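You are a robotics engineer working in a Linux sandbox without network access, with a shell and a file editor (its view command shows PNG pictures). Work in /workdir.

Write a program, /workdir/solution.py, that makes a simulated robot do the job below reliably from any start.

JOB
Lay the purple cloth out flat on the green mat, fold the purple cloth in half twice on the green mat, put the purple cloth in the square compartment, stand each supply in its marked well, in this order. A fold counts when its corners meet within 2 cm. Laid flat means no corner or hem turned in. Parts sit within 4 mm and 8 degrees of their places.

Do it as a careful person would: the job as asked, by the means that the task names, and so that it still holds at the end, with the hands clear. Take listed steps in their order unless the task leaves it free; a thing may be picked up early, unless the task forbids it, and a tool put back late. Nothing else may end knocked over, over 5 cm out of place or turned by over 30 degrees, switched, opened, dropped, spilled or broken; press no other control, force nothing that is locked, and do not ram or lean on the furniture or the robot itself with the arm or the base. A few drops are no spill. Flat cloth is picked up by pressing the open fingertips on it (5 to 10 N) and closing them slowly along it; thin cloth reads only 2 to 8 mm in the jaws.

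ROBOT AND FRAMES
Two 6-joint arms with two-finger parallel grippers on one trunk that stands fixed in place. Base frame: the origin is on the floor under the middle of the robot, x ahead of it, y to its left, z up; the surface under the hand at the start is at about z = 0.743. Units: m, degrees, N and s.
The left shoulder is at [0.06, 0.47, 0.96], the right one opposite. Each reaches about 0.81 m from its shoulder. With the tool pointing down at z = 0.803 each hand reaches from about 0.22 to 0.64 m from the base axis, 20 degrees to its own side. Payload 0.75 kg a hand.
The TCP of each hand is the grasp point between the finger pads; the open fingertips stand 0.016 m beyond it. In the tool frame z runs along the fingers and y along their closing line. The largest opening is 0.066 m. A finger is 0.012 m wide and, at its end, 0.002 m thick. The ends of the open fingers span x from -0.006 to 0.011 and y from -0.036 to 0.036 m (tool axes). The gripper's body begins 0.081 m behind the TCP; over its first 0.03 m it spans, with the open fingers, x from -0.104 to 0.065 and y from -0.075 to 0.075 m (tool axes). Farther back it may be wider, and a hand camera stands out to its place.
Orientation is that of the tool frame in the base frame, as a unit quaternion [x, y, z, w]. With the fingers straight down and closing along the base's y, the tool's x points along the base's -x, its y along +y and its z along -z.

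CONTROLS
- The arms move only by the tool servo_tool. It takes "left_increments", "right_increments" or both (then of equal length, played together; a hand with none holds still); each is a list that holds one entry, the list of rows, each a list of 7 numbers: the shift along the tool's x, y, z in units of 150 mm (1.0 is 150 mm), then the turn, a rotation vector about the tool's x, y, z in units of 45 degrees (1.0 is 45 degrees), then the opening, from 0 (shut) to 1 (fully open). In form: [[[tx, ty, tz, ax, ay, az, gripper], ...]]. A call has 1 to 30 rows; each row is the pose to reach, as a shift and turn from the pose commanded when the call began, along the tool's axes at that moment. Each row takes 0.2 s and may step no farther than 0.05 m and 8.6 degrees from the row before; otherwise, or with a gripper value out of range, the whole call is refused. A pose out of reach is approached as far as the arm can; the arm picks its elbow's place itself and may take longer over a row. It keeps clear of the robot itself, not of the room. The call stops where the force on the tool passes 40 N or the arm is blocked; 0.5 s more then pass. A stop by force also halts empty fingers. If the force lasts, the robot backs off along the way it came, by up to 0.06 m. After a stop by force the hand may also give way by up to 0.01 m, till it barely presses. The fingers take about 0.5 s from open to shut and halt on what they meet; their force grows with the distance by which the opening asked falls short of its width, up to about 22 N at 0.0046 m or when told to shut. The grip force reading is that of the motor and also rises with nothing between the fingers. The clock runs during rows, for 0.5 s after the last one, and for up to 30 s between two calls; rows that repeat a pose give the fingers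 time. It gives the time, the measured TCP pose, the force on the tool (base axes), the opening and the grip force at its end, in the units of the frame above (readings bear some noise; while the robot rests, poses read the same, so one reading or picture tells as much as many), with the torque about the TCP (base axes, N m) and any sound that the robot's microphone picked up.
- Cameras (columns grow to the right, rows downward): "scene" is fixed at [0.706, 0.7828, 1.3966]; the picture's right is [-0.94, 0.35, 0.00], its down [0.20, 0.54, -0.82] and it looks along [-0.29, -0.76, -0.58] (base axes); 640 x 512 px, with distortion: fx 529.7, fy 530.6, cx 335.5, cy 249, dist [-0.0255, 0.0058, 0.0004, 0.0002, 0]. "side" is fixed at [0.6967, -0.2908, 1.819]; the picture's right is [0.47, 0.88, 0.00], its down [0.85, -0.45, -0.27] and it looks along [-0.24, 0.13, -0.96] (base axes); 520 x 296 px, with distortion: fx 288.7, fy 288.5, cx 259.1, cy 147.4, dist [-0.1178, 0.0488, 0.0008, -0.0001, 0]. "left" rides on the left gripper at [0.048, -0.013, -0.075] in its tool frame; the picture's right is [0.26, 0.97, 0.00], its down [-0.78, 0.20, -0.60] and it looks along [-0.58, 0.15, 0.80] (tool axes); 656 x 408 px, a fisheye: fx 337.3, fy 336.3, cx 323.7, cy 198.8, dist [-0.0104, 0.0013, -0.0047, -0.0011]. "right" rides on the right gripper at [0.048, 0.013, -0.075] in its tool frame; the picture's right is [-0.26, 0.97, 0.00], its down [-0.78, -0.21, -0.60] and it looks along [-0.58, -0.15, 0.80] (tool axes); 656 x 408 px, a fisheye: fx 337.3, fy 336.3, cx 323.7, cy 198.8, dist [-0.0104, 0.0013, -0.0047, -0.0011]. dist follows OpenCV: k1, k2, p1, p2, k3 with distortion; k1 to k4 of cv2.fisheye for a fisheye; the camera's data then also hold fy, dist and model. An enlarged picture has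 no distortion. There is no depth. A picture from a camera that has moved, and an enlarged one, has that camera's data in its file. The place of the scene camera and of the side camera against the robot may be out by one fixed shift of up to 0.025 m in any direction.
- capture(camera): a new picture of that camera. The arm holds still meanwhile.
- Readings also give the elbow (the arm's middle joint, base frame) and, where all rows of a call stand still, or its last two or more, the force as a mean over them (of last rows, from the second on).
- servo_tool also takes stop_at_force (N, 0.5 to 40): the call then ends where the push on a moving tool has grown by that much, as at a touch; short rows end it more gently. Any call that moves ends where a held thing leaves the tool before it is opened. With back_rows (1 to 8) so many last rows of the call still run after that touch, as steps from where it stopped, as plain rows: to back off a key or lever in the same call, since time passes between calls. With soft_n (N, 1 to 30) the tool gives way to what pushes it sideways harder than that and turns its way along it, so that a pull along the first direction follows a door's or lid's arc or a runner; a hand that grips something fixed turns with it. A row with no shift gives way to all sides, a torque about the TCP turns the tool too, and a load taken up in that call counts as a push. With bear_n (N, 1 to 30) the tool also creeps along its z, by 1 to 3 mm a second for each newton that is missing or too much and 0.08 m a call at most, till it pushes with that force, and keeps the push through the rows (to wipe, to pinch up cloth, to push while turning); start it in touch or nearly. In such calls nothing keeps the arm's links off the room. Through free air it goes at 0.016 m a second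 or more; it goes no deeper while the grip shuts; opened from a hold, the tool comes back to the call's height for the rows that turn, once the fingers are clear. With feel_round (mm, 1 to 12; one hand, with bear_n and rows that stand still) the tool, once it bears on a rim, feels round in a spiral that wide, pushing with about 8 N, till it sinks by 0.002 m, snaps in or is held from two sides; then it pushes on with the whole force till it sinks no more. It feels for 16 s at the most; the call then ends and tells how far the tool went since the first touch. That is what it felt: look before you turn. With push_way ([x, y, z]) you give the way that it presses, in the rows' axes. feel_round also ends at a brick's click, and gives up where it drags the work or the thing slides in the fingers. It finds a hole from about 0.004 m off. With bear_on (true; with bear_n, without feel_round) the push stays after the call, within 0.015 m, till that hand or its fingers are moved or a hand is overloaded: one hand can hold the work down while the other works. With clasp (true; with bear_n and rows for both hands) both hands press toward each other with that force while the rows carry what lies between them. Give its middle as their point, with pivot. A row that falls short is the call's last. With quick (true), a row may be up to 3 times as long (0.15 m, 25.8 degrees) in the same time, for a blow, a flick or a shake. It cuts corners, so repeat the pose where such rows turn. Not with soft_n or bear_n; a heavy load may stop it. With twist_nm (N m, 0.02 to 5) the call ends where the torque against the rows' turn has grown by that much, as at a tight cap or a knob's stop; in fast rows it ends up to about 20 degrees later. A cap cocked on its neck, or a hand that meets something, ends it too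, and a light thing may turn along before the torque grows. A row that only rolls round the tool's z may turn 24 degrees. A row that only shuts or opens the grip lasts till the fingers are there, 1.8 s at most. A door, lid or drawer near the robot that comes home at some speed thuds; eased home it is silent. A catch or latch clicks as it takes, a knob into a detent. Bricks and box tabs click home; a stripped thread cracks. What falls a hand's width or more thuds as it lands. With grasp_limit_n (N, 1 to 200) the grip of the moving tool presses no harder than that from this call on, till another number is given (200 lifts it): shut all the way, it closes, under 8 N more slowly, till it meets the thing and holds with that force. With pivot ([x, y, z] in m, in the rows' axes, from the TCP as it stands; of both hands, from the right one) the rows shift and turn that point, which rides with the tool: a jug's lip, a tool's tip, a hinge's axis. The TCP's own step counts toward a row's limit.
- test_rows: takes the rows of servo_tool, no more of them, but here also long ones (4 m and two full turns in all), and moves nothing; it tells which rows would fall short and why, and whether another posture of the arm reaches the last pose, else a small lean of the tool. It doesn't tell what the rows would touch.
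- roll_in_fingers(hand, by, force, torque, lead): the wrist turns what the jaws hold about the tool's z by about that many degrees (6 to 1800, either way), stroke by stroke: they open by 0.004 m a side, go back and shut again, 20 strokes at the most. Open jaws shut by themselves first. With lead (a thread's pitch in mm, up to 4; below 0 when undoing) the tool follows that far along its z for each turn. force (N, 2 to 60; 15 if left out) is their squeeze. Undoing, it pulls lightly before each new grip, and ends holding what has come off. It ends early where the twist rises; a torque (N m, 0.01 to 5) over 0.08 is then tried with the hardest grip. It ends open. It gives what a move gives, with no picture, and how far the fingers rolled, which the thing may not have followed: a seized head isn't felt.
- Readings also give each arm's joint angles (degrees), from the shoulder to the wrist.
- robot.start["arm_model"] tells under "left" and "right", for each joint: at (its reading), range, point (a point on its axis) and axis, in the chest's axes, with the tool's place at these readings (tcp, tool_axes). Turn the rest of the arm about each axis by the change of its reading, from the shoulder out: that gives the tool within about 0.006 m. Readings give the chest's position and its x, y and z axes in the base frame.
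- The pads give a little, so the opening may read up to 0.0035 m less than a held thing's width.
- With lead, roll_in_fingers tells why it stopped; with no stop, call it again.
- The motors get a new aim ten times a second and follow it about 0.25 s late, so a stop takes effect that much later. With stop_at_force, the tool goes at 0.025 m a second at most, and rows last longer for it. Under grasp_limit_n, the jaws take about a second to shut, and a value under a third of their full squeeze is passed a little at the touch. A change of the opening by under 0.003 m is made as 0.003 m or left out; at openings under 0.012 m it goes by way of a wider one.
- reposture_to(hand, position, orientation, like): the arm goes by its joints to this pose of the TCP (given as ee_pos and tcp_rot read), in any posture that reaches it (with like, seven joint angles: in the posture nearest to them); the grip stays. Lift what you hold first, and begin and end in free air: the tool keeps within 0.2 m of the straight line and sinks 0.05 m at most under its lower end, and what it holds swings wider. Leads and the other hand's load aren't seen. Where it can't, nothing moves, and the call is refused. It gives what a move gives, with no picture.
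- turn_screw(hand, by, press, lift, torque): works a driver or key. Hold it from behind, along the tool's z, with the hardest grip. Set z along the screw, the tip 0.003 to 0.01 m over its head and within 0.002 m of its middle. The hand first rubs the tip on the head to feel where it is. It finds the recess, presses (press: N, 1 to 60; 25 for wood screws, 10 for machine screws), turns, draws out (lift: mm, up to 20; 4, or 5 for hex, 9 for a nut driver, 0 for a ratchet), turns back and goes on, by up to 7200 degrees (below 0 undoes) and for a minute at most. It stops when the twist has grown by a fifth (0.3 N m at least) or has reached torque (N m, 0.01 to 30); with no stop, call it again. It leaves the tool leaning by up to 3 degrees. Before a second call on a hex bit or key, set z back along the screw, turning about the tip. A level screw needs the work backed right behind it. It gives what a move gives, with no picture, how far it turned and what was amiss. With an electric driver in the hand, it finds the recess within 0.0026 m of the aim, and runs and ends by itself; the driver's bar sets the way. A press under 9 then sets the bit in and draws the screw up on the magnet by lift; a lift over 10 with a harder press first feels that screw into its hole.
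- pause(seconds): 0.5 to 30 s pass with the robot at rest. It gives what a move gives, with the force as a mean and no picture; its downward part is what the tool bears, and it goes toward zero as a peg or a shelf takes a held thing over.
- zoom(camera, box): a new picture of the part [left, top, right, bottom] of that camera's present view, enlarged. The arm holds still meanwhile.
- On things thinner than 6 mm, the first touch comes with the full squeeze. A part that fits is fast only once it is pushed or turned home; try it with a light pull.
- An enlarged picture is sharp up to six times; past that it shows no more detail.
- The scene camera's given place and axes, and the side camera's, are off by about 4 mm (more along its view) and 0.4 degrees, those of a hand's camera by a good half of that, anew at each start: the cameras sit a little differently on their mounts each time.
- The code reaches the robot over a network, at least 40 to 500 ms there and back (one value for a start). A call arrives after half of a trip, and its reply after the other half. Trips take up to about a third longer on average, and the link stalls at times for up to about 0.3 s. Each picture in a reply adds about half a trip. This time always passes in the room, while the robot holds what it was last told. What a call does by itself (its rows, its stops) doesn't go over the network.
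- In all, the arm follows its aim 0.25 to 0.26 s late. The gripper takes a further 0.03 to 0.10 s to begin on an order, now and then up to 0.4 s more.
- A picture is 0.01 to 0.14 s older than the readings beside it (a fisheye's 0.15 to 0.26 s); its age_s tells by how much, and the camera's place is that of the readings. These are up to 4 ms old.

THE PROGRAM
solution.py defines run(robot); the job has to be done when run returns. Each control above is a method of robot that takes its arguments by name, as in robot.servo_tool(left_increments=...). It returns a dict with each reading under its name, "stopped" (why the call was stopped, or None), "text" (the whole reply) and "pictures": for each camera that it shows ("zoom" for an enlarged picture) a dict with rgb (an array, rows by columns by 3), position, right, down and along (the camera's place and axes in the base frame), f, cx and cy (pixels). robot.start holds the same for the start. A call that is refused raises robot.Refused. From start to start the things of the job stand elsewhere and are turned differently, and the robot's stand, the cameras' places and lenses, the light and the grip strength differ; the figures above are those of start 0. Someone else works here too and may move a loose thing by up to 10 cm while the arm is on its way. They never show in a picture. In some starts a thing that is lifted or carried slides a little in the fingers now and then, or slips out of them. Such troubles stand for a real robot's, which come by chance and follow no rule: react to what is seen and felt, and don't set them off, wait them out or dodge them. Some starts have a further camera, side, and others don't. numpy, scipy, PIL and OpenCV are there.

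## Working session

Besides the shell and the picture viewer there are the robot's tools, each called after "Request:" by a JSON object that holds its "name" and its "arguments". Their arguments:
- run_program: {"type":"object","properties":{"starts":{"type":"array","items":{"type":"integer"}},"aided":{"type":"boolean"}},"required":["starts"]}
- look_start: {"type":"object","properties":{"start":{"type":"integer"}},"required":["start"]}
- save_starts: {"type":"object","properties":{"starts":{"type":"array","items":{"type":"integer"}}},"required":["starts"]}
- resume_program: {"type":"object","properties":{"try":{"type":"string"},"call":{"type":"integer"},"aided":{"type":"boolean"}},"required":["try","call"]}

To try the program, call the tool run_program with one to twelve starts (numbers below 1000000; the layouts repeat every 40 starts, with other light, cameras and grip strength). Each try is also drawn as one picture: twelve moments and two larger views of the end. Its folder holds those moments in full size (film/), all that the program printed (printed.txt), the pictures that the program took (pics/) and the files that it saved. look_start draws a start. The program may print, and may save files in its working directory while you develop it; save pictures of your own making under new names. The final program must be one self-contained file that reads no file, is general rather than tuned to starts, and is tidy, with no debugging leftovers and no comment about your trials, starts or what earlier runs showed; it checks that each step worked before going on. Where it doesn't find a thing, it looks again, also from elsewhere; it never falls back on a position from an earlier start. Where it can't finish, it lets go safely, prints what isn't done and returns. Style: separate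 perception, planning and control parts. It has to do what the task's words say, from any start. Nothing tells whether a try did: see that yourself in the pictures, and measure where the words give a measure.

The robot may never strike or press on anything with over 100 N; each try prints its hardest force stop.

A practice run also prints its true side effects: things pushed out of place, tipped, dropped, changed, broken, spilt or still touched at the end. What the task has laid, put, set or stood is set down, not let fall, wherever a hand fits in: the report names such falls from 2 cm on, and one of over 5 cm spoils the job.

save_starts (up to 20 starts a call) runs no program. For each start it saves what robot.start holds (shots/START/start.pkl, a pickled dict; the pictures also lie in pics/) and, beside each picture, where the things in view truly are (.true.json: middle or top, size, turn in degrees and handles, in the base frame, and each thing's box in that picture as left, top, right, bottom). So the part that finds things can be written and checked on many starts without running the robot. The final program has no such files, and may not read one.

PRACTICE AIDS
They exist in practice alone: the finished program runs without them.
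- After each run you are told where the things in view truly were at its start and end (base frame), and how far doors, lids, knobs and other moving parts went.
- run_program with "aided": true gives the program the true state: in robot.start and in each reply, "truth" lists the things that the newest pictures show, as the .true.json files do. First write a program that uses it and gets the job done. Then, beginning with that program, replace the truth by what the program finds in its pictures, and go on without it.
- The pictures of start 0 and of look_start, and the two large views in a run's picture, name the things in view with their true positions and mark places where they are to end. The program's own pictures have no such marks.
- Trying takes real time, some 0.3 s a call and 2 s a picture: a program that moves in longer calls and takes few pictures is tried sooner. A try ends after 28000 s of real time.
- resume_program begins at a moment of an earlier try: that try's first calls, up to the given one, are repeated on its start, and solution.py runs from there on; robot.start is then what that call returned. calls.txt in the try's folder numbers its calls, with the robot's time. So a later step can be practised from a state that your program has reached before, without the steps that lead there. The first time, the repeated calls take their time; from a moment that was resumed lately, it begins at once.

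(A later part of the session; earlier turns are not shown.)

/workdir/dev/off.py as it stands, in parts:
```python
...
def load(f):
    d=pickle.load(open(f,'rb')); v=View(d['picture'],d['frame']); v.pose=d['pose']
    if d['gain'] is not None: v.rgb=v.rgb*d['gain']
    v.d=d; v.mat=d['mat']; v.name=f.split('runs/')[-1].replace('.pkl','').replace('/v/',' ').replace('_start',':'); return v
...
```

```bash
cd /workdir/dev; cat src/60_rig.py src/70_calibrate.py src/75_cloth_moves.py
```

```text
# ======================================================================================
# Control: motion and cameras
# ======================================================================================

ROW_SHIFT = 0.049
ROW_TURN = math.radians(8.4)
JOINT_FRICTION = np.radians([0.15, 0.9, 0.5, 0.25, 0.3, 0.3])
JOINT_STIFFNESS = np.array([150.0, 500.0, 420.0, 40.0, 80.0, 40.0])
USUAL_POSTURE = [0.0, 0.0, 0.0, 90.0, 0.0, 80.0, 0.0]


class Rig:
    """Moves the fingertips to true poses in the table frame and takes corrected pictures.

    The table frame is the base frame, turned about the mat's middle to lie square with the mat.
    """

    def __init__(self, robot):
        self.robot = robot
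        self.state = robot.start
        self.fixed = [c for c in ("scene", "side") if c in robot.start["pictures"]]
        self.gain = {}
        self.camera_fix = {c: np.eye(4) for c in self.fixed}
        self.opening = {h: float(np.clip(self.state[h + "_opening"], 0, FULL_OPENING)) for h in HANDS}
        self.droop = {h: np.zeros(6) for h in HANDS}
        self.adrift = set()
        self.set_frame(np.eye(4))
        self.command = {h: self.base_reading(h) for h in HANDS}

    def set_frame(self, frame):
        self.frame = frame
        start = self.robot.start
        chest = frame @ pose(start["chest position"], np.array(start["chest axes"]).T)
        self.arms = {h: Arm(start["arm_model"][h], chest) for h in HANDS}

    # ---- readings

    def base_reading(self, hand):
        return pose(self.state[hand + "_ee_pos"], Rotation.from_quat(self.state[hand + "_tcp_rot"]).as_matrix())

    def reading(self, hand):
        return self.frame @ self.base_reading(hand)

    def tips(self, hand):
        return self.arms[hand].tips_at(self.reading(hand))

    def place(self, hand):
        return self.tips(hand)[:3, 3]

    def gap(self, hand):
        return self.state[hand + "_opening"]

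    def support(self, hand):
        """The upward force on the tool."""
        return self.state.get(hand + "_mean force", self.state[hand + "_force"])[2]

    # ---- motion

    def pause(self, seconds=0.5):
        self.state = self.robot.pause(seconds=seconds)

    def commands_for(self, hand, path, rest):
        """Base-frame commands that lead the joints by their friction and droop along a fingertip path."""
        arm, before, commands = self.arms[hand], self.reading(hand), []
        for tips in path:
            aim = arm.reading_for(tips)
            jacobian = arm.jacobian(aim)
            travel = np.linalg.lstsq(jacobian, twist_between(before, aim), rcond=0.01)[0]
            lead = JOINT_FRICTION * np.tanh(travel / JOINT_FRICTION * 2)
            commands.append(nudge(jacobian @ (lead + self.droop[hand]), aim[:3, 3]) @ aim)
            before = aim
        if rest:
            commands += [commands[-1], nudge(arm.jacobian(before) @ self.droop[hand], before[:3, 3]) @ before]
        return [np.linalg.inv(self.frame) @ c for c in commands]

    def send(self, commands, openings, **options):
        """Play base-frame commands, split so that every row and call is within the limits."""
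        hands = list(commands)
        stretch = 3 if options.get("quick") else 1
        rows, before = [], self.command
        for k in range(len(commands[hands[0]])):
            moves = {h: twist_between(before[h], commands[h][k]) for h in hands}
            parts = int(max(max(length(m[:3]) / ROW_SHIFT, length(m[3:]) / ROW_TURN)
                            for m in moves.values()) / stretch) + 1
            rows += [{h: (nudge(moves[h] * part / parts, before[h][:3, 3]) @ before[h],
                          openings[h][min(k, len(openings[h]) - 1)]) for h in hands}
                     for part in range(1, parts + 1)]
            before = {h: commands[h][k] for h in hands}
        for first in range(0, len(rows), 30):
            increments = {}
            for h in hands:
                origin, listed = np.linalg.inv(self.command[h]), []
                for row in rows[first:first + 30]:
                    self.command[h], self.opening[h] = row[h]
                    step = origin @ self.command[h]
                    listed.append([*(step[:3, 3] / 0.15), *(np.degrees(turn_vector(step[:3, :3])) / 45),
                                   np.clip(self.opening[h] / FULL_OPENING, 0, 1)])
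                increments[h + "_increments"] = [np.array(listed).tolist()]
            self.state = self.robot.servo_tool(**increments, **options)
            if self.state["stopped"] or "out of reach" in self.state["text"]:
                self.command.update({h: self.base_reading(h) for h in hands})
                self.adrift.update(hands)
                return False
        return True

    def reposture(self, hand, tips):
        """Go by the joints to a pose in free air; after that the commanded pose is known exactly."""
        command = self.commands_for(hand, [tips], True)[-1]
        try:
            self.state = self.robot.reposture_to(hand=hand, position=command[:3, 3].tolist(), like=USUAL_POSTURE,
                                                 orientation=Rotation.from_matrix(command[:3, :3]).as_quat().tolist())
        except self.robot.Refused:
            return
        self.command[hand] = self.base_reading(hand) if self.state["stopped"] else command
        self.adrift.discard(hand)

    def follow(self, paths, opening=None, rest=False, **options):
        """Play fingertip paths of equal length, one pose a row; False if the robot stopped short.

        `opening` is a width, or one width a row. With `rest` the arms end without drift.
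        """
        commands = {h: self.commands_for(h, path, rest) for h, path in paths.items()}
        openings = {h: np.atleast_1d(self.opening[h] if opening is None else opening) for h in paths}
        return self.send(commands, openings, **options)

    def route(self, stops, pace=0.045):
        """Paths through each hand's list of poses, the hands passing their n-th poses together."""
        paths = {h: [self.tips(h)] for h in stops}
        for leg in zip(*stops.values()):
            moves = [twist_between(paths[h][-1], t) for h, t in zip(stops, leg)]
            count = int(max(max(length(m[:3]) / pace, length(m[3:]) / (0.92 * ROW_TURN)) for m in moves)) + 1
            for h, t in zip(stops, leg):
                paths[h] += self.arms[h].sweep(paths[h][-1], t, count)
        return {h: path[1:] for h, path in paths.items()}

    def go(self, stops, opening=None, pace=0.045, rest=False, **options):
        """Move through free air; coming to rest also teaches how far the joints droop."""
        done = self.follow(self.route(stops, pace), opening, rest, **options)
        if done and rest:
            for h, poses in stops.items():
                self.droop[h] += 0.7 * np.clip(self.joint_error(h, poses[-1]), -0.04, 0.04)
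        return done

    def joint_error(self, hand, tips):
        aim = self.arms[hand].reading_for(tips)
        return np.linalg.lstsq(self.arms[hand].jacobian(aim), twist_between(self.reading(hand), aim), rcond=0.01)[0]

    def settle(self, goals, tolerance, tries=3):
        """Correct the hands' poses until their fingertips are within the tolerance."""
        for _ in range(tries):
            if all(length(self.place(h) - t[:3, 3]) < tolerance for h, t in goals.items()):
                break
            self.go({h: [t] for h, t in goals.items()}, rest=True)

    def push(self, shifts, opening=None, rows=1, **options):
        """Shift the present commands, as for pressing or gripping where the arms stand."""
        commands = {h: [shifted(self.command[h], self.frame[:3, :3].T @ s)] * rows for h, s in shifts.items()}
        openings = {h: np.atleast_1d(self.opening[h] if opening is None else opening) for h in shifts}
        return self.send(commands, openings, **options)

    def give(self, hand, force):
        """The shift of the command that makes the soft joints exert this force at the fingertips."""
        lever = self.arms[hand].jacobian(self.reading(hand))[:3]
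        return lever @ (lever.T @ force / JOINT_STIFFNESS)

    def grip(self, hands, opening, **options):
        return self.push({h: np.zeros(3) for h in hands}, opening, np.size(opening), **options)

    # ---- pictures

    def develop(self, camera, picture):
        view = View(picture, self.frame)
        fix = self.camera_fix[camera] if camera in self.fixed else self.arms[camera].correction(self.reading(camera))
        view.pose = fix @ view.nominal
        if self.gain.get(camera) is None:
            self.gain[camera] = colour_gain(view)
        if self.gain[camera] is not None:
            view.rgb = view.rgb * self.gain[camera]
        return view

    def first_view(self, camera):
        return self.develop(camera, self.robot.start["pictures"][camera])

    def look(self, camera):
        return self.develop(camera, self.robot.capture(camera=camera)["pictures"][camera])

    def look_at(self, camera, points):
        """A fixed camera's picture, enlarged to the part that holds the points."""
        whole = self.first_view(camera)
        pixels = whole.project(points)
        low = np.clip(pixels.min(0), 0, whole.size - 40)
        high = np.clip(pixels.max(0), low + 40, whole.size)
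        box = [int(v) for v in (*low, *high)]
        return self.develop(camera, self.robot.zoom(camera=camera, box=box)["pictures"]["zoom"])
# ======================================================================================
# Control: calibration on the mat
# ======================================================================================

# Fingertip poses for sighting the mat: ahead of its middle, outward, up, yaw toward the inside, tilt.
SIGHTING_POSES = ((-0.10, 0.17, 0.20, 25, 0), (-0.10, 0.15, 0.09, 10, 0), (0.06, 0.17, 0.09, 85, 0),
                  (0.02, 0.13, 0.06, 50, 30), (-0.09, 0.17, 0.07, 75, 10))


def parking_pose(rig, hand):
    arm = rig.arms[hand]
    return pose(at_height(arm.shoulder + 0.30 * heading(8 * SIDE[hand]), MAT_Z + 0.26), tool_axes())


def park(rig, hands=HANDS):
    """Raise the hands and swing them out of the fixed cameras' view of the mat."""
    stops = {}
    for h in hands:
        raised = at_height(rig.place(h), max(rig.place(h)[2], MAT_Z + 0.13))
        yaw, lean = yaw_and_lean(rig.tips(h)[:3, :3])
        stops[h] = [rig.arms[h].reaching(raised, yaw, length(lean)), parking_pose(rig, h)]
    rig.go(stops)
    for h in rig.adrift.intersection(hands):
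        rig.reposture(h, parking_pose(rig, h))


def locate_mat(rig):
    """Fix the table frame on the mat and correct the fixed cameras; gives the mat's middle."""
    for camera in rig.fixed * 2:
        found = find_mat(rig.look(camera))
        if found:
            break
    else:
        raise Setback("the green mat was not found")
    mat, yaw = found
    rig.set_frame(nudge(np.array([0, 0, 0, 0, 0, -math.radians(yaw)]), mat))
    for camera in rig.fixed:
        view = rig.look_at(camera, at_height(box_corners(mat, MAT_HALF + 0.03), MAT_Z))
        sighting = sight_on_mat(view, mat, view.eye, twist_prior(0.03, 1.0))
        if sighting:
            rig.camera_fix[camera] = nudge(sighting[0], view.eye)
    return mat


def refine_arm(arm, view, reading, mat, use_grid=True):
    """Let the mat in a hand's picture refine that arm's model; False if the mat was not made out."""
    view.pose = arm.correction(reading) @ view.nominal
    sighting = sight_on_mat(view, mat, reading[:3, 3], arm.certainty(reading), use_grid)
    if sighting:
        arm.learn(reading, *sighting)
        view.pose = arm.correction(reading) @ view.nominal
    return bool(sighting)


def calibrate_arms(rig, mat):
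    """Sight the mat's border from several postures, then its grid, then the hand's own fingers."""
    shots = {h: [] for h in HANDS}
    for count, (ahead, outward, up, yaw, tilt) in enumerate(SIGHTING_POSES * 2):
        if count >= len(SIGHTING_POSES) and min(map(len, shots.values())) >= 4:
            break
        rig.go({h: [rig.arms[h].reaching(mat + [ahead, outward * SIDE[h], up], -yaw * SIDE[h], tilt)] for h in HANDS},
               opening=(0.06, 0.04)[count % 2], rest=True)
        for h in HANDS:
            view = rig.look(h)
            if refine_arm(rig.arms[h], view, rig.reading(h), mat, use_grid=False):
                shots[h].append((view, rig.reading(h), rig.gap(h)))
    for h, arm in rig.arms.items():
        if sum(refine_arm(arm, view, reading, mat) for view, reading, _ in shots[h]) < 2:
            raise Setback(f"the {h} hand's camera could not make out the mat")
        for view, reading, _ in shots[h]:  #D
            view.pose = arm.correction(reading) @ view.nominal  #D
            q = sight_on_mat(view, mat, reading[:3, 3], arm.certainty(reading))  #D
            if q is None or length(q[0][:3]) > 0.0006: say("CAL", h, q and q[0] * [1000, 1000, 1000, 57, 57, 57])  #D
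        for view, _, _ in shots[h]:
            view.pose = view.nominal
        arm.tip = pose(TIP - camera_seat(shots[h]))
        say("seat", h, (TIP - arm.tip[:3, 3]) * 1000, "droop", np.degrees(rig.droop[h]).round(2))  #D
# ======================================================================================
# Control: handling the cloth
# ======================================================================================

EMPTY_GAP = 0.0007
PRESS_FORCE = 10.0


def survey(rig, mat):
    """The cloth's silhouette on the mat, with the hands parked."""
    region = at_height(box_corners(mat, MAT_HALF + 0.04), MAT_Z)
    return Silhouette([rig.look_at(camera, region) for camera in rig.fixed], mat)


def holding(rig, hands):
    return all(rig.gap(h) > EMPTY_GAP for h in hands)


def raised(rig, hold, height):
    """The poses lifted, and swung outward if the reach then demands it."""
    poses = {}
    for h, tips in hold.items():
        swung = rig.arms[h].within_reach(shifted(tips, UP * height), most=30.0)
        poses[h] = shifted(tips, -height * tips[:3, 2]) if swung is None else swung
    return poses


def travel(rig, legs, **options):
    """Pass through a list of {hand: pose}."""
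    return rig.go({h: [leg[h] for leg in legs] for h in legs[0]}, **options)


def press(rig, hold, opening, force=PRESS_FORCE):
    """Set the fingertips down at the poses and press them on the table."""
    hover = {h: shifted(t, UP * 0.014) for h, t in hold.items()}
    if not travel(rig, [raised(rig, hold, 0.08), hover], opening=opening, rest=True):
        return False
    rig.settle(hover, 0.004, 1)
    if not rig.follow({h: [shifted(t, UP * 0.004), shifted(t, rig.give(h, -UP * force / 2))] for h, t in hold.items()}):
        return False
    say("press", err(rig, hold), [rig.support(h) for h in hold])  #D
    lack = {h: force - rig.support(h) for h in hold if abs(force - rig.support(h)) > 2.5}
    return not lack or rig.push({h: rig.give(h, -UP * 0.7 * np.clip(f, -6, 8)) for h, f in lack.items()})


def pinch(rig, hold, opening=PINCH_OPENING, body=None):
    """Press the open fingertips on the cloth, shut them slowly and lift a little; True if each hand has cloth.

    The finger on the side of the cloth's `body` stays where it is, so that the cloth is not dragged.
    """
    if not press(rig, hold, opening):
        return False
    say("  force", [rig.support(h) for h in hold])  #D
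    shares, commands = np.array([0.15, 0.3, 0.45, 0.6, 0.75, 0.9, 1.0, 1.0, 1.0, 1.0, 1.0]), {}
    for h, tips in hold.items():
        inward = 0.0 if body is None else np.clip(2 * unit(body - tips[:2, 3]) @ tips[:2, 1], -1, 1)
        slide = rig.frame[:3, :3].T @ tips[:3, 1] * inward * opening / 2
        ease = rig.give(h, UP * PRESS_FORCE) * np.array([0, 0, 0, 0, 0, 0, 0, 0.15, 0.3, 0.5, 0.7])[:, None]
        commands[h] = [shifted(rig.command[h], s * slide + e + UP * 0.0006 * (k % 2))
                       for k, (s, e) in enumerate(zip(shares, ease))]
        commands[h] += [shifted(commands[h][-1], UP * z) for z in (0.008, 0.018, 0.03)]
    rig.send(commands, {h: opening * (1 - shares) for h in hold})
    say("pinched", [(rig.gap(h), round(yaw_and_lean(t[:3, :3])[0]), round(length(yaw_and_lean(t[:3, :3])[1]))) for h, t in hold.items()])  #D
    return holding(rig, hold)


def let_go(rig, hands):
    rig.grip(hands, PINCH_OPENING + 0.004)
    park(rig, hands)


def trail(rig, hand, mat):
    """Let the cloth hang from one hand, then draw it along the mat so that its lowest corner trails."""
    arm, centre, side = rig.arms[hand], work_centre(mat), SIDE[hand]
    first, last = centre + [-0.10, -0.14 * side, 0.0], centre + [0.15, 0.17 * side, 0.0]
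    places = [(rig.place(hand), max(rig.place(hand)[2] - MAT_Z, 0.10)), (centre, 0.44), (first, 0.46), (first + 0.5 * (last - first), 0.25),
              (first + 0.95 * (last - first), 0.04), (last, 0.006)]
    rig.go({hand: [arm.reaching(at_height(place, MAT_Z + height)) for place, height in places]})
    let_go(rig, [hand])


def spread(rig, hold, width, body, mat, drop=CLOTH_SIDE - 0.03, release='low'):
    """Let the cloth hang stretched between the hands, then draw it down on the mat, the same side up."""
    middle = (hold["left"][:3, 3] + hold["right"][:3, 3]) / 2
    line = hold["left"][:3, 3] - hold["right"][:3, 3]
    swing = wrap(90 - bearing(line))
    away = 1.0 if (body - middle[:2]) @ across(line[:2]) > 0 else -1.0
    centre = work_centre(mat) - [0.0, 0.02 * (width > CLOTH_SIDE), 0.0]
    last = centre + [away * (CLOTH_SIDE / 2 - 0.035), 0.0, 0.0]
    first = last - [away * (drop + 0.04), 0.0, 0.0]

    def both(place, height, share=1.0):
        half = heading(bearing(line) + share * swing) * (length(line) + share * (width - length(line))) / 2
        poses = {}
        for h, tips in hold.items():
            point = at_height(place + SIDE[h] * half, MAT_Z + height)
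            outward = rig.arms[h].azimuth(point)
            roll = wrap(yaw_and_lean(tips[:3, :3])[0] - outward) + share * swing
            poses[h] = rig.arms[h].reaching(point, outward + np.clip(roll, -100, 100))
        return poses

    rise = [both(middle + share * (first - middle), 0.08 + share * (drop - 0.03), share) for share in (0, 0.5, 1)]
    if travel(rig, rise):
        report("sheet %s" % [rig.gap(h) for h in HANDS])  #D
        lay = [both(first + share * (last - first), height)
               for share, height in ((0.1, drop), (0.55, 0.55 * drop), (0.9, 0.04), (1.0, 0.004))]
        end = lay[-1]
        out = {h: np.array([away, 0.3 * SIDE[h], 0.0]) for h in HANDS}
        if release == "high":
            end = lay[-1] = both(last, 0.028)
        if release == "tilt":
            for k, share in ((1, 0.5), (2, 1), (3, 1)):
                lay[k] = {h: pose(t[:3, 3] + UP * 0.01 * (k == 3), tool_axes(yaw_and_lean(t[:3, :3])[0], 35 * share, -25 * SIDE[h])) for h, t in lay[k].items()}
            end = lay[-1]
        travel(rig, lay)
        say("laid", err(rig, end), away, round(width, 3), [rig.state[h + "_force"] for h in HANDS])  #D
        if release == "low":
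            rig.grip(HANDS, 0.05)
        elif release == "iron":
            rig.follow({h: [shifted(t, -UP * 0.005 + t[:3, 1] * np.clip(2 * t[:3, 1] @ (out[h] + [0, 0.7 * SIDE[h], 0]), -1, 1) * w / 2) for w in (0, 0, 0.015, 0.03, 0.045, 0.06, 0.06)] for h, t in end.items()}, [0, 0, 0.015, 0.03, 0.045, 0.06])
        else:
            rig.follow({h: [shifted(t, out[h] * d + UP * d * 0.25) for d in (0.001, 0.003, 0.008, 0.02, 0.04)] for h, t in end.items()}, 0.02 if release == "tilt" else 0.04)
    else:
        rig.grip(HANDS, 0.05)
    park(rig)


def fetch_heap(rig, mat):
    centre = mat + [0.08, 0.35, 0.0]
    shape = Silhouette([rig.look_at(camera, at_height(box_corners(centre, 0.22), MAT_Z)) for camera in rig.fixed], centre, z=MAT_Z)
    tips = shape.tips()
    spot = shape.outline[max(tips, key=lambda k: length(shape.outline[k] - shape.centre) - shape.angles(0.02)[k] / 2000 - 0.3 * (shape.outline[k, 1] - shape.centre[1]))]
    hold = single_hold(rig.arms, shape, spot, ["left"])
    hold = {h: shifted(t, UP * (TABLE_Z - MAT_Z)) for h, t in hold.items()}
    draw(shape, hold, "heap")  #D
    if pinch(rig, hold):
        rig.go({"left": [rig.arms["left"].reaching(at_height(shape.centre + [0.02, -0.05], MAT_Z + 0.42))]})
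        trail(rig, "left", mat)
        return True
    let_go(rig, hold)


def lay_flat(rig, mat):
    last_move, last_area = "trail", 0.0
    for count in range(7):
        shape = survey(rig, mat)
        corners, (at_corners, at_edges) = shape.quadrangle(), shape.faults()
        sides = length(corners - np.roll(corners, -1, 0))
        report("%d after %s: area %.2f sides %s faults %s %s" % (count, last_move, shape.area / CLOTH_SIDE ** 2, *((v * 1000).round() for v in (sides, at_corners, at_edges))))  #D
        if shape.area > 0.85 * CLOTH_SIDE ** 2:
            draw(shape, {}, "flat")  #D
            return shape
        stuck = last_move == "hem" and shape.area < min(last_area * 1.1, 0.8 * CLOTH_SIDE ** 2)
        last_area, pairs = shape.area, []
        if not stuck and shape.area > 0.46 * CLOTH_SIDE ** 2:
            pairs += [("hem", shape.outline[[first, last]]) for cost, first, last in likely_hems(shape) if cost < 3]
        a, b = farthest_pair(shape)
        if last_move == "trail" and length(shape.outline[a] - shape.outline[b]) > 1.05 * CLOTH_SIDE:
            near, far = sorted((a, b), key=lambda k: shape.outline[k, 0])
            pairs += [("skew", np.array([shape.along(far), shape.along(near, d)])) for d in (0.07, -0.07)]
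        for last_move, spots in pairs:
            hold = double_hold(rig.arms, shape, spots, [bearing(spots[0] - spots[1]) + 90 for spot in spots])
            if hold:
                draw(shape, hold, last_move)  #D
                if pinch(rig, hold):
                    distance = max(CLOTH_SIDE, length(spots[0] - spots[1]) + 0.01 * (last_move == "skew"))
                    spread(rig, hold, taut_width(hold, spots, distance) + 0.008, shape.centre, mat)
                else:
                    let_go(rig, HANDS)
                    last_move = "trail"
                break
        else:
            last_move = "trail"
            for k in sorted((a, b), key=lambda k: shape.outline[k, 0]):
                hold = single_hold(rig.arms, shape, shape.outline[k])
                if hold:
                    draw(shape, hold, last_move)  #D
                    if pinch(rig, hold):
                        trail(rig, *hold, mat)
                    else:
                        let_go(rig, hold)
                    break
```

```bash
cd /workdir/dev; cat harness.py build.sh dry.py off.py vm.py seq.py e4.py; python3 seq.py 008 8 250 'heap|trail|skew|hem|flat' 12 15 16 17
```

```text
# ---------------- development harness (not part of the final program)
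import os, pickle, time, traceback
np.set_printoptions(suppress=True, precision=4, linewidth=200)
_T0 = time.time()
def say(*a):
    with open("log.txt", "a") as f: print("[#%d %.0fs r%.0f]" % (SPY.n, SPY.time, time.time() - _T0), *a, file=f)
class Spy:
    def __init__(self, robot):
        self.robot = robot; self.start = dict(robot.start); self.Refused = robot.Refused; self.n = 0; self.time = 0; self.truth = {}; self.entries = []; self.mat = None
        self.note("start", {}, robot.start)
    def note(self, name, kw, r):
        for t in r.get("truth", []): self.truth[t["name"]] = t
        self.time = r.get("time", self.time)
        self.entries.append((self.n, name, kw, {k: v for k, v in r.items() if k != "pictures"}))
    def __getattr__(self, name):
        def call(**kw):
            r = getattr(self.robot, name)(**kw); self.n += 1; self.note(name, kw, r)
            extra = [l for l in r["text"].split("\n") if l and not l.startswith(("time", "left_", "right_", "chest", "stops so", "taken")) and "joints allow" not in l and " times;" not in l]
            if extra: say("REPLY", name, extra)
            return r
        return call
_develop = Rig.develop
def _keep(self, camera, picture):
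    view = _develop(self, camera, picture)
    if not any(picture is p for p in self.robot.start["pictures"].values()):
        os.makedirs("v", exist_ok=True); view.tag = "%03d_%s" % (SPY.n, camera)
        pickle.dump(dict(picture=picture, pose=view.pose, gain=self.gain[camera], truth=dict(SPY.truth), frame=self.frame, mat=getattr(SPY, "mat", None), tips={h: self.tips(h) for h in HANDS}, gap={h: self.gap(h) for h in HANDS}), open("v/%s.pkl" % view.tag, "wb"))
    return view
Rig.develop = _keep
def start_number():
    import re; return int(re.findall(r"start(\d+)", os.getcwd())[-1])
def checkpoint(rig, name, **extra):
    d = {k: v for k, v in rig.__dict__.items() if k not in ("robot", "arms", "state")}
    pickle.dump(dict(rig=d, arms={h: a.__dict__ for h, a in rig.arms.items()}, state={k: v for k, v in rig.state.items() if k != "pictures"}, start=SPY.start, n=SPY.n, mat=SPY.mat, truth=SPY.truth, extra=extra), open("ck_%s.pkl" % name, "wb"))
    say("CHECKPOINT", name)
def restore(path):
    c = pickle.load(open(path, "rb")); SPY.start = c["start"]; SPY.n = c["n"]; SPY.mat = c["mat"]; SPY.truth = {**c["truth"], **SPY.truth}
    rig = Rig(SPY); rig.__dict__.update(c["rig"]); rig.state = c["state"]
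    for h in HANDS: rig.arms[h].__dict__.update(c["arms"][h])
    return rig, c["mat"], c["extra"]
def true(points):
    return np.array(points) - np.array(SPY.truth["green mat"]["top"]) + SPY.mat
def true_corners():
    return true(SPY.truth["purple cloth"]["own_corners"])
def report(tag):
    if "purple cloth" in SPY.truth: say(tag, "open", SPY.truth["purple cloth"]["lies_open"], "corners(mm, mat)", ((true_corners() - SPY.mat) * 1000).round().astype(int).tolist())
_main = globals().get("run")
def run(robot):
    global SPY
    SPY = Spy(robot)
    try: (globals().get("experiment") or _main)(SPY)
    except Exception: say(traceback.format_exc()); print(traceback.format_exc().strip().split("\n")[-1][:200])
    finally: say("END"); pickle.dump(SPY.entries, open("log.pkl", "wb"))
def err(rig, goals):
    return {h[0]: ((rig.place(h) - t[:3, 3]) * 1000).round(1).tolist() for h, t in goals.items()}
_sil = Silhouette.__init__
def _sil_keep(self, views, *a, **k):
    _sil(self, views, *a, **k); self.views = views
Silhouette.__init__ = _sil_keep
def draw(shape, hold, name, marks=()):
    g = Grid(shape.grid.xy.mean((0, 1)), min(0.25, shape.grid.xy.shape[0] * shape.grid.step / 2), 0.001); v = max(shape.views, key=lambda v: -v.pose[2, 2])
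    im = np.ascontiguousarray(np.clip(v.from_above(v.rgb, at_height(g.xy, MAT_Z + 0.002)) * 1.2, 0, 255).astype(np.uint8)[..., ::-1])
    P = lambda p: tuple(int(round(x)) for x in g.cell(p))
    if shape.found:
        for p in shape.outline[::2]: cv2.circle(im, P(p), 0, (255, 255, 255))
    for h, t in hold.items(): cv2.line(im, P(t[:3, 3] - t[:3, 1] * 0.016), P(t[:3, 3] + t[:3, 1] * 0.016), (0, 255, 255) if h == "left" else (255, 255, 0), 3)
    for p in marks: cv2.drawMarker(im, P(p), (0, 255, 0), 0, 8)
    if "purple cloth" in SPY.truth:
        for k, c in enumerate(true_corners()): cv2.circle(im, P(c), 4, (0, 0, 255) if k % 2 else (0, 160, 255), 2)
    cv2.imwrite("d_%03d_%s.png" % (SPY.n, name), im)
def snapshot(rig, mat, name):
    report(name)
    v = rig.look_at("scene", np.vstack([at_height(box_corners(mat, 0.2), MAT_Z), [rig.place(h) for h in HANDS]]))
    cv2.imwrite("d_%03d_%s.png" % (SPY.n, name), np.clip(v.rgb[..., ::-1] * 1.2, 0, 255).astype(np.uint8))
def resume():
    import glob
    for f in sorted(glob.glob("/workdir/runs/*/ck_*.pkl"), reverse=True):
        c = pickle.load(open(f, "rb"))
        if abs(c["state"]["time"] - SPY.start["time"]) < 0.11 and length(np.array(c["state"]["left_ee_pos"]) - SPY.start["left_ee_pos"]) < 0.003:
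            say("RESUME", f); return restore(f)
    raise Exception("no checkpoint for %s in %s %s" % (SPY.start["time"], os.getcwd(), len(glob.glob("/workdir/runs/*/ck_*.pkl"))))
def keep(view, name):
    cv2.imwrite("d_%03d_%s.png" % (SPY.n, name), np.clip(view.rgb[..., ::-1] * 1.3, 0, 255).astype(np.uint8))
def closeup(rig, p, name, half=0.05, camera="scene"):
    keep(rig.look_at(camera, np.asarray(p) + np.array(list(itertools.product((-half, half), repeat=3)))), name)
def mm(v): return (np.asarray(v) * 1000).round().astype(int).tolist()
#!/bin/bash
# build.sh [experiment.py] : development build with harness;  build.sh final : plain program
cd /workdir/dev
python3 - "$@" <<'P'
import sys,glob
s="\n\n\n".join(open(f).read().strip("\n") for f in sorted(glob.glob('src/*.py')))+"\n"
open('lib.py','w').write(s+"\ndef say(*a): print(*a)\ndef report(*a): pass\n")
if sys.argv[1:]==['final']:
    s="".join(l for l in s.splitlines(True) if not l.rstrip().endswith('#D'))
else:
    s+=open('harness.py').read()+"".join(open(f).read() for f in sys.argv[1:])
compile(s,'solution.py','exec'); open('../solution.py','w').write(s)
P
import sys,os,pickle,json,numpy as np
from scipy.spatial.transform import Rotation as Rot
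n=int(sys.argv[1]); src=open('/workdir/solution.py').read()
class Dry:
    class Refused(Exception): pass
    def __init__(s):
        s.start=pickle.load(open(f'/workdir/shots/{n%20}/start.pkl','rb')); s.start['truth']=json.load(open(f'/workdir/shots/{n%20}/pics/000_scene.true.json'))['things']; s.s=dict(s.start,text='')
    def servo_tool(s,**kw):
        s.s=dict(s.s)
        for h in('left','right'):
            if h+'_increments' in kw:
                r=np.array(kw[h+'_increments'][0]); assert len(r)<=30 and np.isfinite(r).all(); q=3 if kw.get('quick') else 1
                p=np.vstack([np.zeros(7),r]); assert np.linalg.norm(np.diff(p[:,:3],axis=0),axis=1).max()*.15<=.05*q
                R=Rot.from_rotvec(p[:,3:6]*45,degrees=True); assert np.degrees((R[:-1].inv()*R[1:]).magnitude()).max()<=8.6*q
                R0=Rot.from_quat(s.s[h+'_tcp_rot']); P=s.s[h+'_ee_pos']+R0.apply(p[:,:3]*.15); Z=(R0*R).apply([0,0,1])
                d=np.linalg.norm(P-.2*Z-[.06,.47 if h=='left' else -.47,.96],axis=1).max()
                if d>0.6: print('OVERREACH',h,round(d,3),'t',s.s['time'],P[-1].round(2))
                s.s[h+'_ee_pos']=list(P[-1]); s.s[h+'_tcp_rot']=list((R0*R[-1]).as_quat()); s.s[h+'_opening']=max(r[-1,6]*.066,.002); k=len(r)
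        s.s['time']+=k*.2+.6; return s.s
    def reposture_to(s,hand,position,orientation,like): s.s=dict(s.s); s.s[hand+'_ee_pos']=position; s.s[hand+'_tcp_rot']=orientation; return s.s
    def pause(s,seconds): s.s=dict(s.s,time=s.s['time']+seconds); return s.s
    def capture(s,camera): return dict(text='',pictures={camera:dict(s.start['pictures'][camera])})
    def zoom(s,camera,box): return dict(text='',pictures={'zoom':dict(s.start['pictures'][camera])})
FAKE='''
SHAPES=[[(-.1,-.1),(.05,-.05),(.1,.1),(-.03,.06)],[(-.12,.13),(-.1,0),(.14,-.17),(.02,.1)],[(.1,.18),(-.14,.02),(.1,-.2)],[(-.15,-.15),(.15,-.15),(.15,.1),(.1,.15),(-.15,.15)],[(-.15,-.15),(.15,-.15),(.15,.15),(-.15,.15)]]
def survey(rig,mat):
    v=rig.look("side"); p=np.array(SHAPES.pop(0) if len(SHAPES)>1 else SHAPES[0]); v.rgb=np.zeros_like(v.rgb)+MAT_COLOUR.astype(np.float32)
    cv2.fillPoly(v.rgb,[v.project(at_height(p+mat[:2],MAT_Z)).round().astype(np.int32)],(75,40,110)); SPY.robot.start['truth'][:]=[dict(t,own_corners=at_height(p[[0,1,2,-1]]+SPY.truth['green mat']['top'][:2],MAT_Z),lies_open=1) if t['name']=='purple cloth' else t for t in SPY.robot.start['truth']]; rig.pause(); return Silhouette([v],mat)
'''
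os.system(f'rm -rf /tmp/dry_start{n}'); os.makedirs(f'/tmp/dry_start{n}'); os.chdir(f'/tmp/dry_start{n}')
g={'__name__':'sol'}; exec(compile(src,'/workdir/solution.py','exec'),g); g['calibrate_arms']=lambda *a:None; exec(FAKE,g); g['run'](Dry()); os.system('tail -n %s log.txt | cut -c1-200'%(sys.argv[2] if len(sys.argv)>2 else 6))
"""Offline helpers."""
import pickle,glob,sys,cv2,numpy as np
from lib import *
from vm import vm
np.set_printoptions(suppress=True,precision=4,linewidth=200)
def load(f):
    d=pickle.load(open(f,'rb')); v=View(d['picture'],d['frame']); v.pose=d['pose']
    if d['gain'] is not None: v.rgb=v.rgb*d['gain']
    v.d=d; v.mat=d['mat']; v.name=f.split('runs/')[-1].replace('.pkl','').replace('/v/',' ').replace('_start',':'); return v
def tru(v,p): return np.array(p)-np.array(v.d['truth']['green mat']['top'])+v.mat
def corners(v): return tru(v,v.d['truth']['purple cloth']['own_corners'])
def bgr(im): return np.ascontiguousarray(np.clip(im,0,255).astype(np.uint8)[...,::-1])
def above(v,g,z=MAT_Z): return bgr(v.from_above(v.rgb,at_height(g.xy,z)))
def files(p): return sorted(glob.glob('/workdir/runs/'+p))
import pickle,glob,sys,cv2,numpy as np
def vm(files,cols,w,h,out='/workdir/pics/m.png'):
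    tiles=[]
    for f in files:
        if isinstance(f,str):
            im=np.asarray(pickle.load(open(f,'rb'))['picture']['rgb']).astype(np.uint8)[...,::-1] if f.endswith('pkl') else cv2.imread(f); name=f.split('runs/')[-1].replace('.pkl','').replace('/v/',' ')
        else: name,im=f
        s=min(w/im.shape[1],h/im.shape[0]); im=cv2.resize(np.ascontiguousarray(im),None,fx=s,fy=s,interpolation=cv2.INTER_AREA if s<1 else cv2.INTER_CUBIC)
        t=np.zeros((h,w,3),np.uint8); t[:im.shape[0],:im.shape[1]]=im[:h,:w]; cv2.putText(t,name,(3,14),0,0.45,(0,255,255),1); tiles.append(t)
    while len(tiles)%cols: tiles.append(np.zeros((h,w,3),np.uint8))
    cv2.imwrite(out,np.vstack([np.hstack(tiles[i:i+cols]) for i in range(0,len(tiles),cols)]))
if __name__=='__main__': vm(sys.argv[4:],*map(int,sys.argv[1:4]))
import sys,glob,cv2; sys.path.insert(0,'/workdir/dev')
from vm import vm
import numpy as np
run,cols,size=sys.argv[1],int(sys.argv[2]),int(sys.argv[3]); pat=sys.argv[4]; out=[]
import re
for n in sys.argv[5:]:
    fs=[f for f in sorted(glob.glob(f'/workdir/runs/{run}_start{n}/d_*.png')+glob.glob(f'/workdir/runs/{run}_start{n}_*/d_*.png')) if re.search(pat,f.split('/')[-1])]
    out+=[(n+' '+f.split('/d_')[-1][:-4],cv2.imread(f)) for f in fs]
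    while len(out)%cols: out.append(('',np.zeros((9,9,3),np.uint8)))
vm(out,cols,size,size)
def corner_frame(h, near=True):
    cs = true_corners(); k = int((cs[:, 1] * SIDE[h] + (-1 if near else 1) * cs[:, 0]).argmax())
    a, b = (unit((cs[j % 4] - cs[k]) * [1, 1, 0]) for j in (k + 1, k - 1))
    if abs(a[0]) < abs(b[0]): a, b = b, a
    return k, at_height(cs[k], MAT_Z), a, b
def corner_hold(rig, kind, opening, near):
    hold, ks, inner = {}, {}, {}
    for h in HANDS:
        ks[h], c, ex, ey = corner_frame(h, near); d = unit(ex + ey)
        p, w = {"diag": (c + d * (0.008 + opening / 2), d), "x": (c + ex * (0.004 + opening / 2) + ey * 0.016, ex), "y": (c + ey * (0.004 + opening / 2) + ex * 0.014, ey),
                "cross": (c + d * (opening / 2 + 0.006), unit(ey - ex)), "xout": (c + ex * (-0.008 + opening / 2) + ey * 0.016, ex), "dout": (c + d * (-0.005 + opening / 2), d)}[kind]
        az = rig.arms[h].azimuth(p); roll = wrap(bearing(w) + 90 - az, 180)
        for share in (1, 0.8, 0.6, 0.4, 0.2, 0):
            hold[h] = level_pose(rig.arms[h], p, az + roll * share)
            if hold[h] is not None: break
        else: return None, None, None
        inner[h] = np.array([(p - c) @ e + abs(hold[h][:3, 1] @ e) * opening / 2 for e in (ex, ey)])
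    return hold, ks, inner
def picture(rig, mat, name):
    draw(Silhouette([rig.look_at("side", at_height(box_corners(mat, MAT_HALF), MAT_Z))], mat), {}, name)
def experiment(robot):
    rig = Rig(robot); park(rig); mat = SPY.mat = locate_mat(rig); calibrate_arms(rig, mat)
    fetch_heap(rig, mat) or fetch_heap(rig, mat)
    if lay_flat(rig, mat) is None: return
    n = start_number(); S = CLOTH_SIDE
    KINDS = [("x", 0.03), ("x", 0.042), ("xout", 0.036), ("cross", 0.036), ("diag", 0.036), ("dout", 0.042), ("y", 0.032)]
    for cycle in range(9):
        if time.time() - _T0 > 1500: break
        kind, opening = KINDS[(n + cycle) % 7]; release = ["low", "high", "iron", "tilt"][(n // 2 + cycle) % 4]
        if release == "tilt" and mat[0] < 0.40: release = "high"
        hold, ks, inner = corner_hold(rig, kind, opening, True); body = true_corners().mean(0)[:2]
        if hold is None: break
        ok = pinch(rig, hold, opening, body); got = [(rig.gap(h), mm(true_corners()[ks[h]] - rig.place(h))) for h in HANDS]
        if not ok:
            say("RES pinchfail near", kind, opening, got); let_go(rig, HANDS); continue
        spread(rig, hold, S - inner["left"][1] - inner["right"][1] + 0.006, body, mat, release=release)
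        name = "S_%s%d_%s" % (kind, opening * 1000, release); picture(rig, mat, name); cs = true_corners()
        say("RES", name, got, "short", [mm(S * 2 ** 0.5 - length(cs[ks[h]] - cs[ks[h] - 2])) for h in HANDS], SPY.truth["purple cloth"]["lies_open"])
        checkpoint(rig, "flat%d" % cycle)
        if SPY.truth["purple cloth"]["lies_open"] < 0.8:
            if lay_flat(rig, mat) is None: return
        kind, opening = KINDS[(2 * n + cycle + 3) % 7]; tilt, height = [(0, 0.012), (35, 0.014), (35, 0.03)][(n + cycle) % 3]
        hold, ks, inner = corner_hold(rig, kind, opening, False); body = true_corners().mean(0)[:2]; c0 = true_corners()
        if hold is None: continue
        way = unit(corner_frame("left", False)[2] + corner_frame("right", False)[2])
        ok = pinch(rig, hold, opening, body); got = [(rig.gap(h), mm(true_corners()[ks[h]] - rig.place(h))) for h in HANDS]
        if not ok:
            say("RES pinchfail far", kind, opening, got); let_go(rig, HANDS); continue
        legs = []; span = S - 0.075
        for share, z in ((0.1, 0.045), (0.35, 0.09), (0.65, 0.09), (0.92, 0.04), (1, height)):
            legs.append({})
            for h, t in hold.items():
                a = rig.place(h); b = a + way * ((c0[ks[h]] - a) @ way + span - inner[h][0]); yaw, lean = yaw_and_lean(t[:3, :3])
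                lean = lean + min(share * 1.2, 1) * (heading(-20 * SIDE[h]) * tilt - lean)
                legs[-1][h] = rig.arms[h].within_reach(pose(at_height(a + share * (b - a), MAT_Z + z), tool_axes(yaw, length(lean), bearing(lean))))
        travel(rig, legs, pace=0.03); end = legs[-1]
        rig.follow({h: [shifted(t, way * d + UP * d * 0.25) for d in (0.001, 0.003, 0.008, 0.02, 0.04)] for h, t in end.items()}, 0.022 if tilt else 0.03)
        park(rig); name = "F_%s%d_t%d_z%d" % (kind, opening * 1000, tilt, height * 1000); picture(rig, mat, name)
        say("RES", name, got, "miss", [mm(true_corners()[ks[h]] - c0[ks[h]] - way * span) for h in HANDS], "moved", [mm(true_corners()[ks[h] - 2] - c0[ks[h] - 2])[:2] for h in HANDS])
```

View /workdir/pics/m.png

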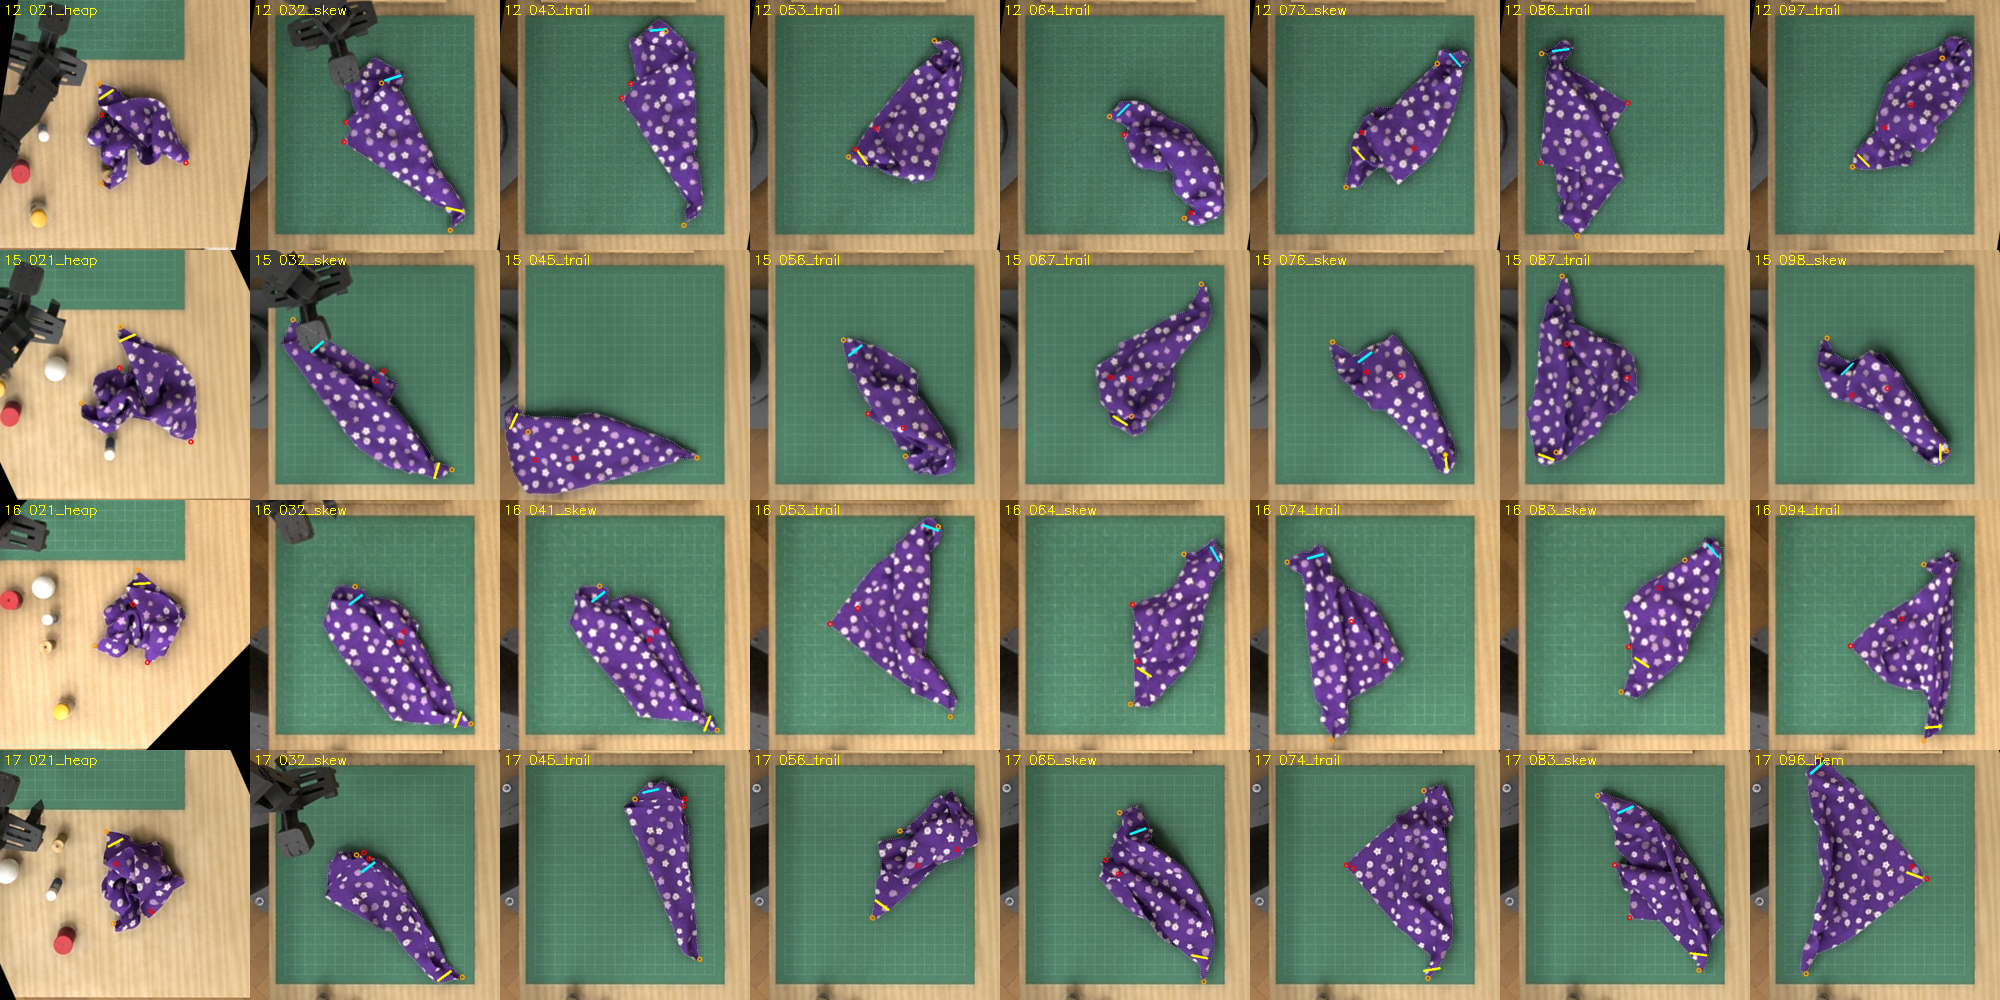

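```bash
cd /workdir/dev; cat e3.py; ls ../runs/007_start1/ ../runs/007_start1/v | tr '\n' ' '; python3 -c "
import pickle
e=pickle.load(open('../runs/008_start14/log.pkl','rb'))
for n,name,kw,r in e:
    if n==95:
        for t in r['truth']:
            if 'cloth' in t['name'] or 'case' in t['name']: print(t)
"; python3 -c "import mujoco; print(mujoco.__version__)"
```

```text
def corner_frame(h, near=True):
    cs = true_corners(); k = int((cs[:, 1] * SIDE[h] + (-1 if near else 1) * cs[:, 0]).argmax())
    a, b = (unit((cs[j % 4] - cs[k]) * [1, 1, 0]) for j in (k + 1, k - 1))
    if abs(a[0]) < abs(b[0]): a, b = b, a
    return k, at_height(cs[k], MAT_Z), a, b
def trial(rig, kind, opening, close, force=7):
    hold, ks, c0 = {}, {}, true_corners()
    for h in HANDS:
        ks[h], c, ex, ey = corner_frame(h); d = unit(ex + ey)
        p, w = {"diag": (c + d * (0.010 + opening / 2), d), "x": (c + ex * (0.005 + opening / 2) + ey * 0.015, ex), "y": (c + ey * (0.005 + opening / 2) + ex * 0.015, ey),
                "cross": (c + d * (opening / 2 + 0.007), ex - ey), "xout": (c + ex * (-0.008 + opening / 2) + ey * 0.018, ex), "dout": (c + d * (-0.005 + opening / 2), d)}[kind]
        az = rig.arms[h].azimuth(p); hold[h] = level_pose(rig.arms[h], p, az + wrap(bearing(w) + 90 - az, 180))
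    hover = {h: shifted(t, UP * 0.012) for h, t in hold.items()}
    travel(rig, [raised(rig, hold, 0.04), hover], opening=opening, rest=True, grasp_limit_n=200); rig.settle(hover, 0.003, 2)
    rig.follow({h: [shifted(t, UP * 0.003), shifted(t, rig.give(h, -UP * force))] for h, t in hold.items()}); f0 = [rig.support(h) for h in HANDS]; t0 = SPY.time
    if close == "lim": rig.grip(hold, 0.0, grasp_limit_n=30)
    elif close == "fast": rig.grip(hold, 0.0)
    elif close == "steps": rig.grip(hold, np.linspace(opening, 0, 7)[1:])
    elif close == "wiggle": rig.send({h: [shifted(rig.command[h], UP * 0.0006 * (k % 2)) for k in range(10)] + [rig.command[h]] for h in HANDS}, {h: np.linspace(opening, 0, 11)[1:] for h in HANDS})
    g0 = [rig.gap(h) for h in HANDS]; t1 = SPY.time; f1 = [round(rig.support(h)) for h in HANDS]; name = "%s%d%s" % (kind, opening * 1000, close)
    ok = travel(rig, [{h: shifted(t, [0, 0.006 * SIDE[h], 0.07]) for h, t in hold.items()}])
    closeup(rig, rig.place("left"), name, 0.035)
    say(name, force, "F", f0, f1, "T %.1f" % (t1 - t0), "gap", g0, [rig.gap(h) for h in HANDS], "corner-tips", [mm(true_corners()[ks[h]] - rig.place(h)) for h in HANDS])
    home = {h: shifted(t, (HOME[h] - c0[ks[h]]) * [1, 1, 0] + UP * 0.003) for h, t in hold.items()}
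    travel(rig, [home]); rig.grip(HANDS, opening + 0.004, grasp_limit_n=200); travel(rig, [raised(rig, home, 0.04)])
    for h in list(rig.adrift): rig.reposture(h, shifted(home[h], UP * 0.08))
    say("   after", [mm(true_corners()[ks[h]] - HOME[h]) for h in HANDS], SPY.truth["purple cloth"]["lies_open"])
def experiment(robot):
    global HOME
    rig, mat, _ = resume(); report("resumed"); HOME = {h: corner_frame(h)[1] for h in HANDS}
    for dx in (-0.085, 0.085):
        for dy in (-0.085, 0.085): rig.look_at("side", at_height(box_corners(true_corners().mean(0) + [dx, dy, 0], 0.09), MAT_Z))
    for kind in ("x", "diag", "y", "cross", "xout"):
        for opening, close in ((0.045, "wiggle"), (0.045, "lim"), (0.032, "wiggle"), (0.032, "fast")): trial(rig, kind, opening, close)
../runs/007_start1/: calls.txt d_111_x45wiggle.png d_119_x45lim.png d_127_x32wiggle.png d_135_x32fast.png d_143_diag45wiggle.png d_155_diag45lim.png d_164_diag32wiggle.png d_174_diag32fast.png d_183_y45wiggle.png d_191_y45lim.png d_199_y32wiggle.png d_208_y32fast.png d_216_cross45wiggle.png d_224_cross45lim.png d_232_cross32wiggle.png d_240_cross32fast.png d_248_xout45wiggle.png d_257_xout45lim.png film film.png log.pkl log.txt pics printed.txt solution.py v  ../runs/007_start1/v: 101_side.pkl 102_side.pkl 103_side.pkl 104_side.pkl 111_scene.pkl 119_scene.pkl 127_scene.pkl 135_scene.pkl 143_scene.pkl 155_scene.pkl 164_scene.pkl 174_scene.pkl 183_scene.pkl 191_scene.pkl 199_scene.pkl 208_scene.pkl 216_scene.pkl 224_scene.pkl 232_scene.pkl 240_scene.pkl 248_scene.pkl 257_scene.pkl {'name': 'purple cloth', 'centre': [0.444, -0.024, 0.745], 'corners': [[0.606, 0.139, 0.744], [0.297, 0.146, 0.752], [0.277, -0.185, 0.744], [0.603, -0.192, 0.744]], 'top_z': 0.756, 'own_corners': [[0.277, -0.185, 0.744],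 [0.603, -0.192, 0.744], [0.606, 0.139, 0.744], [0.289, 0.136, 0.756]], 'lies_open': 0.98}
{'name': 'wooden kit case', 'centre': [0.41, -0.395, 0.752], 'size': [0.222, 0.306, 0.024], 'yaw': -90.0, 'tilt': 0, 'foot_top_z': [0.74, 0.764]}
3.10.0
```

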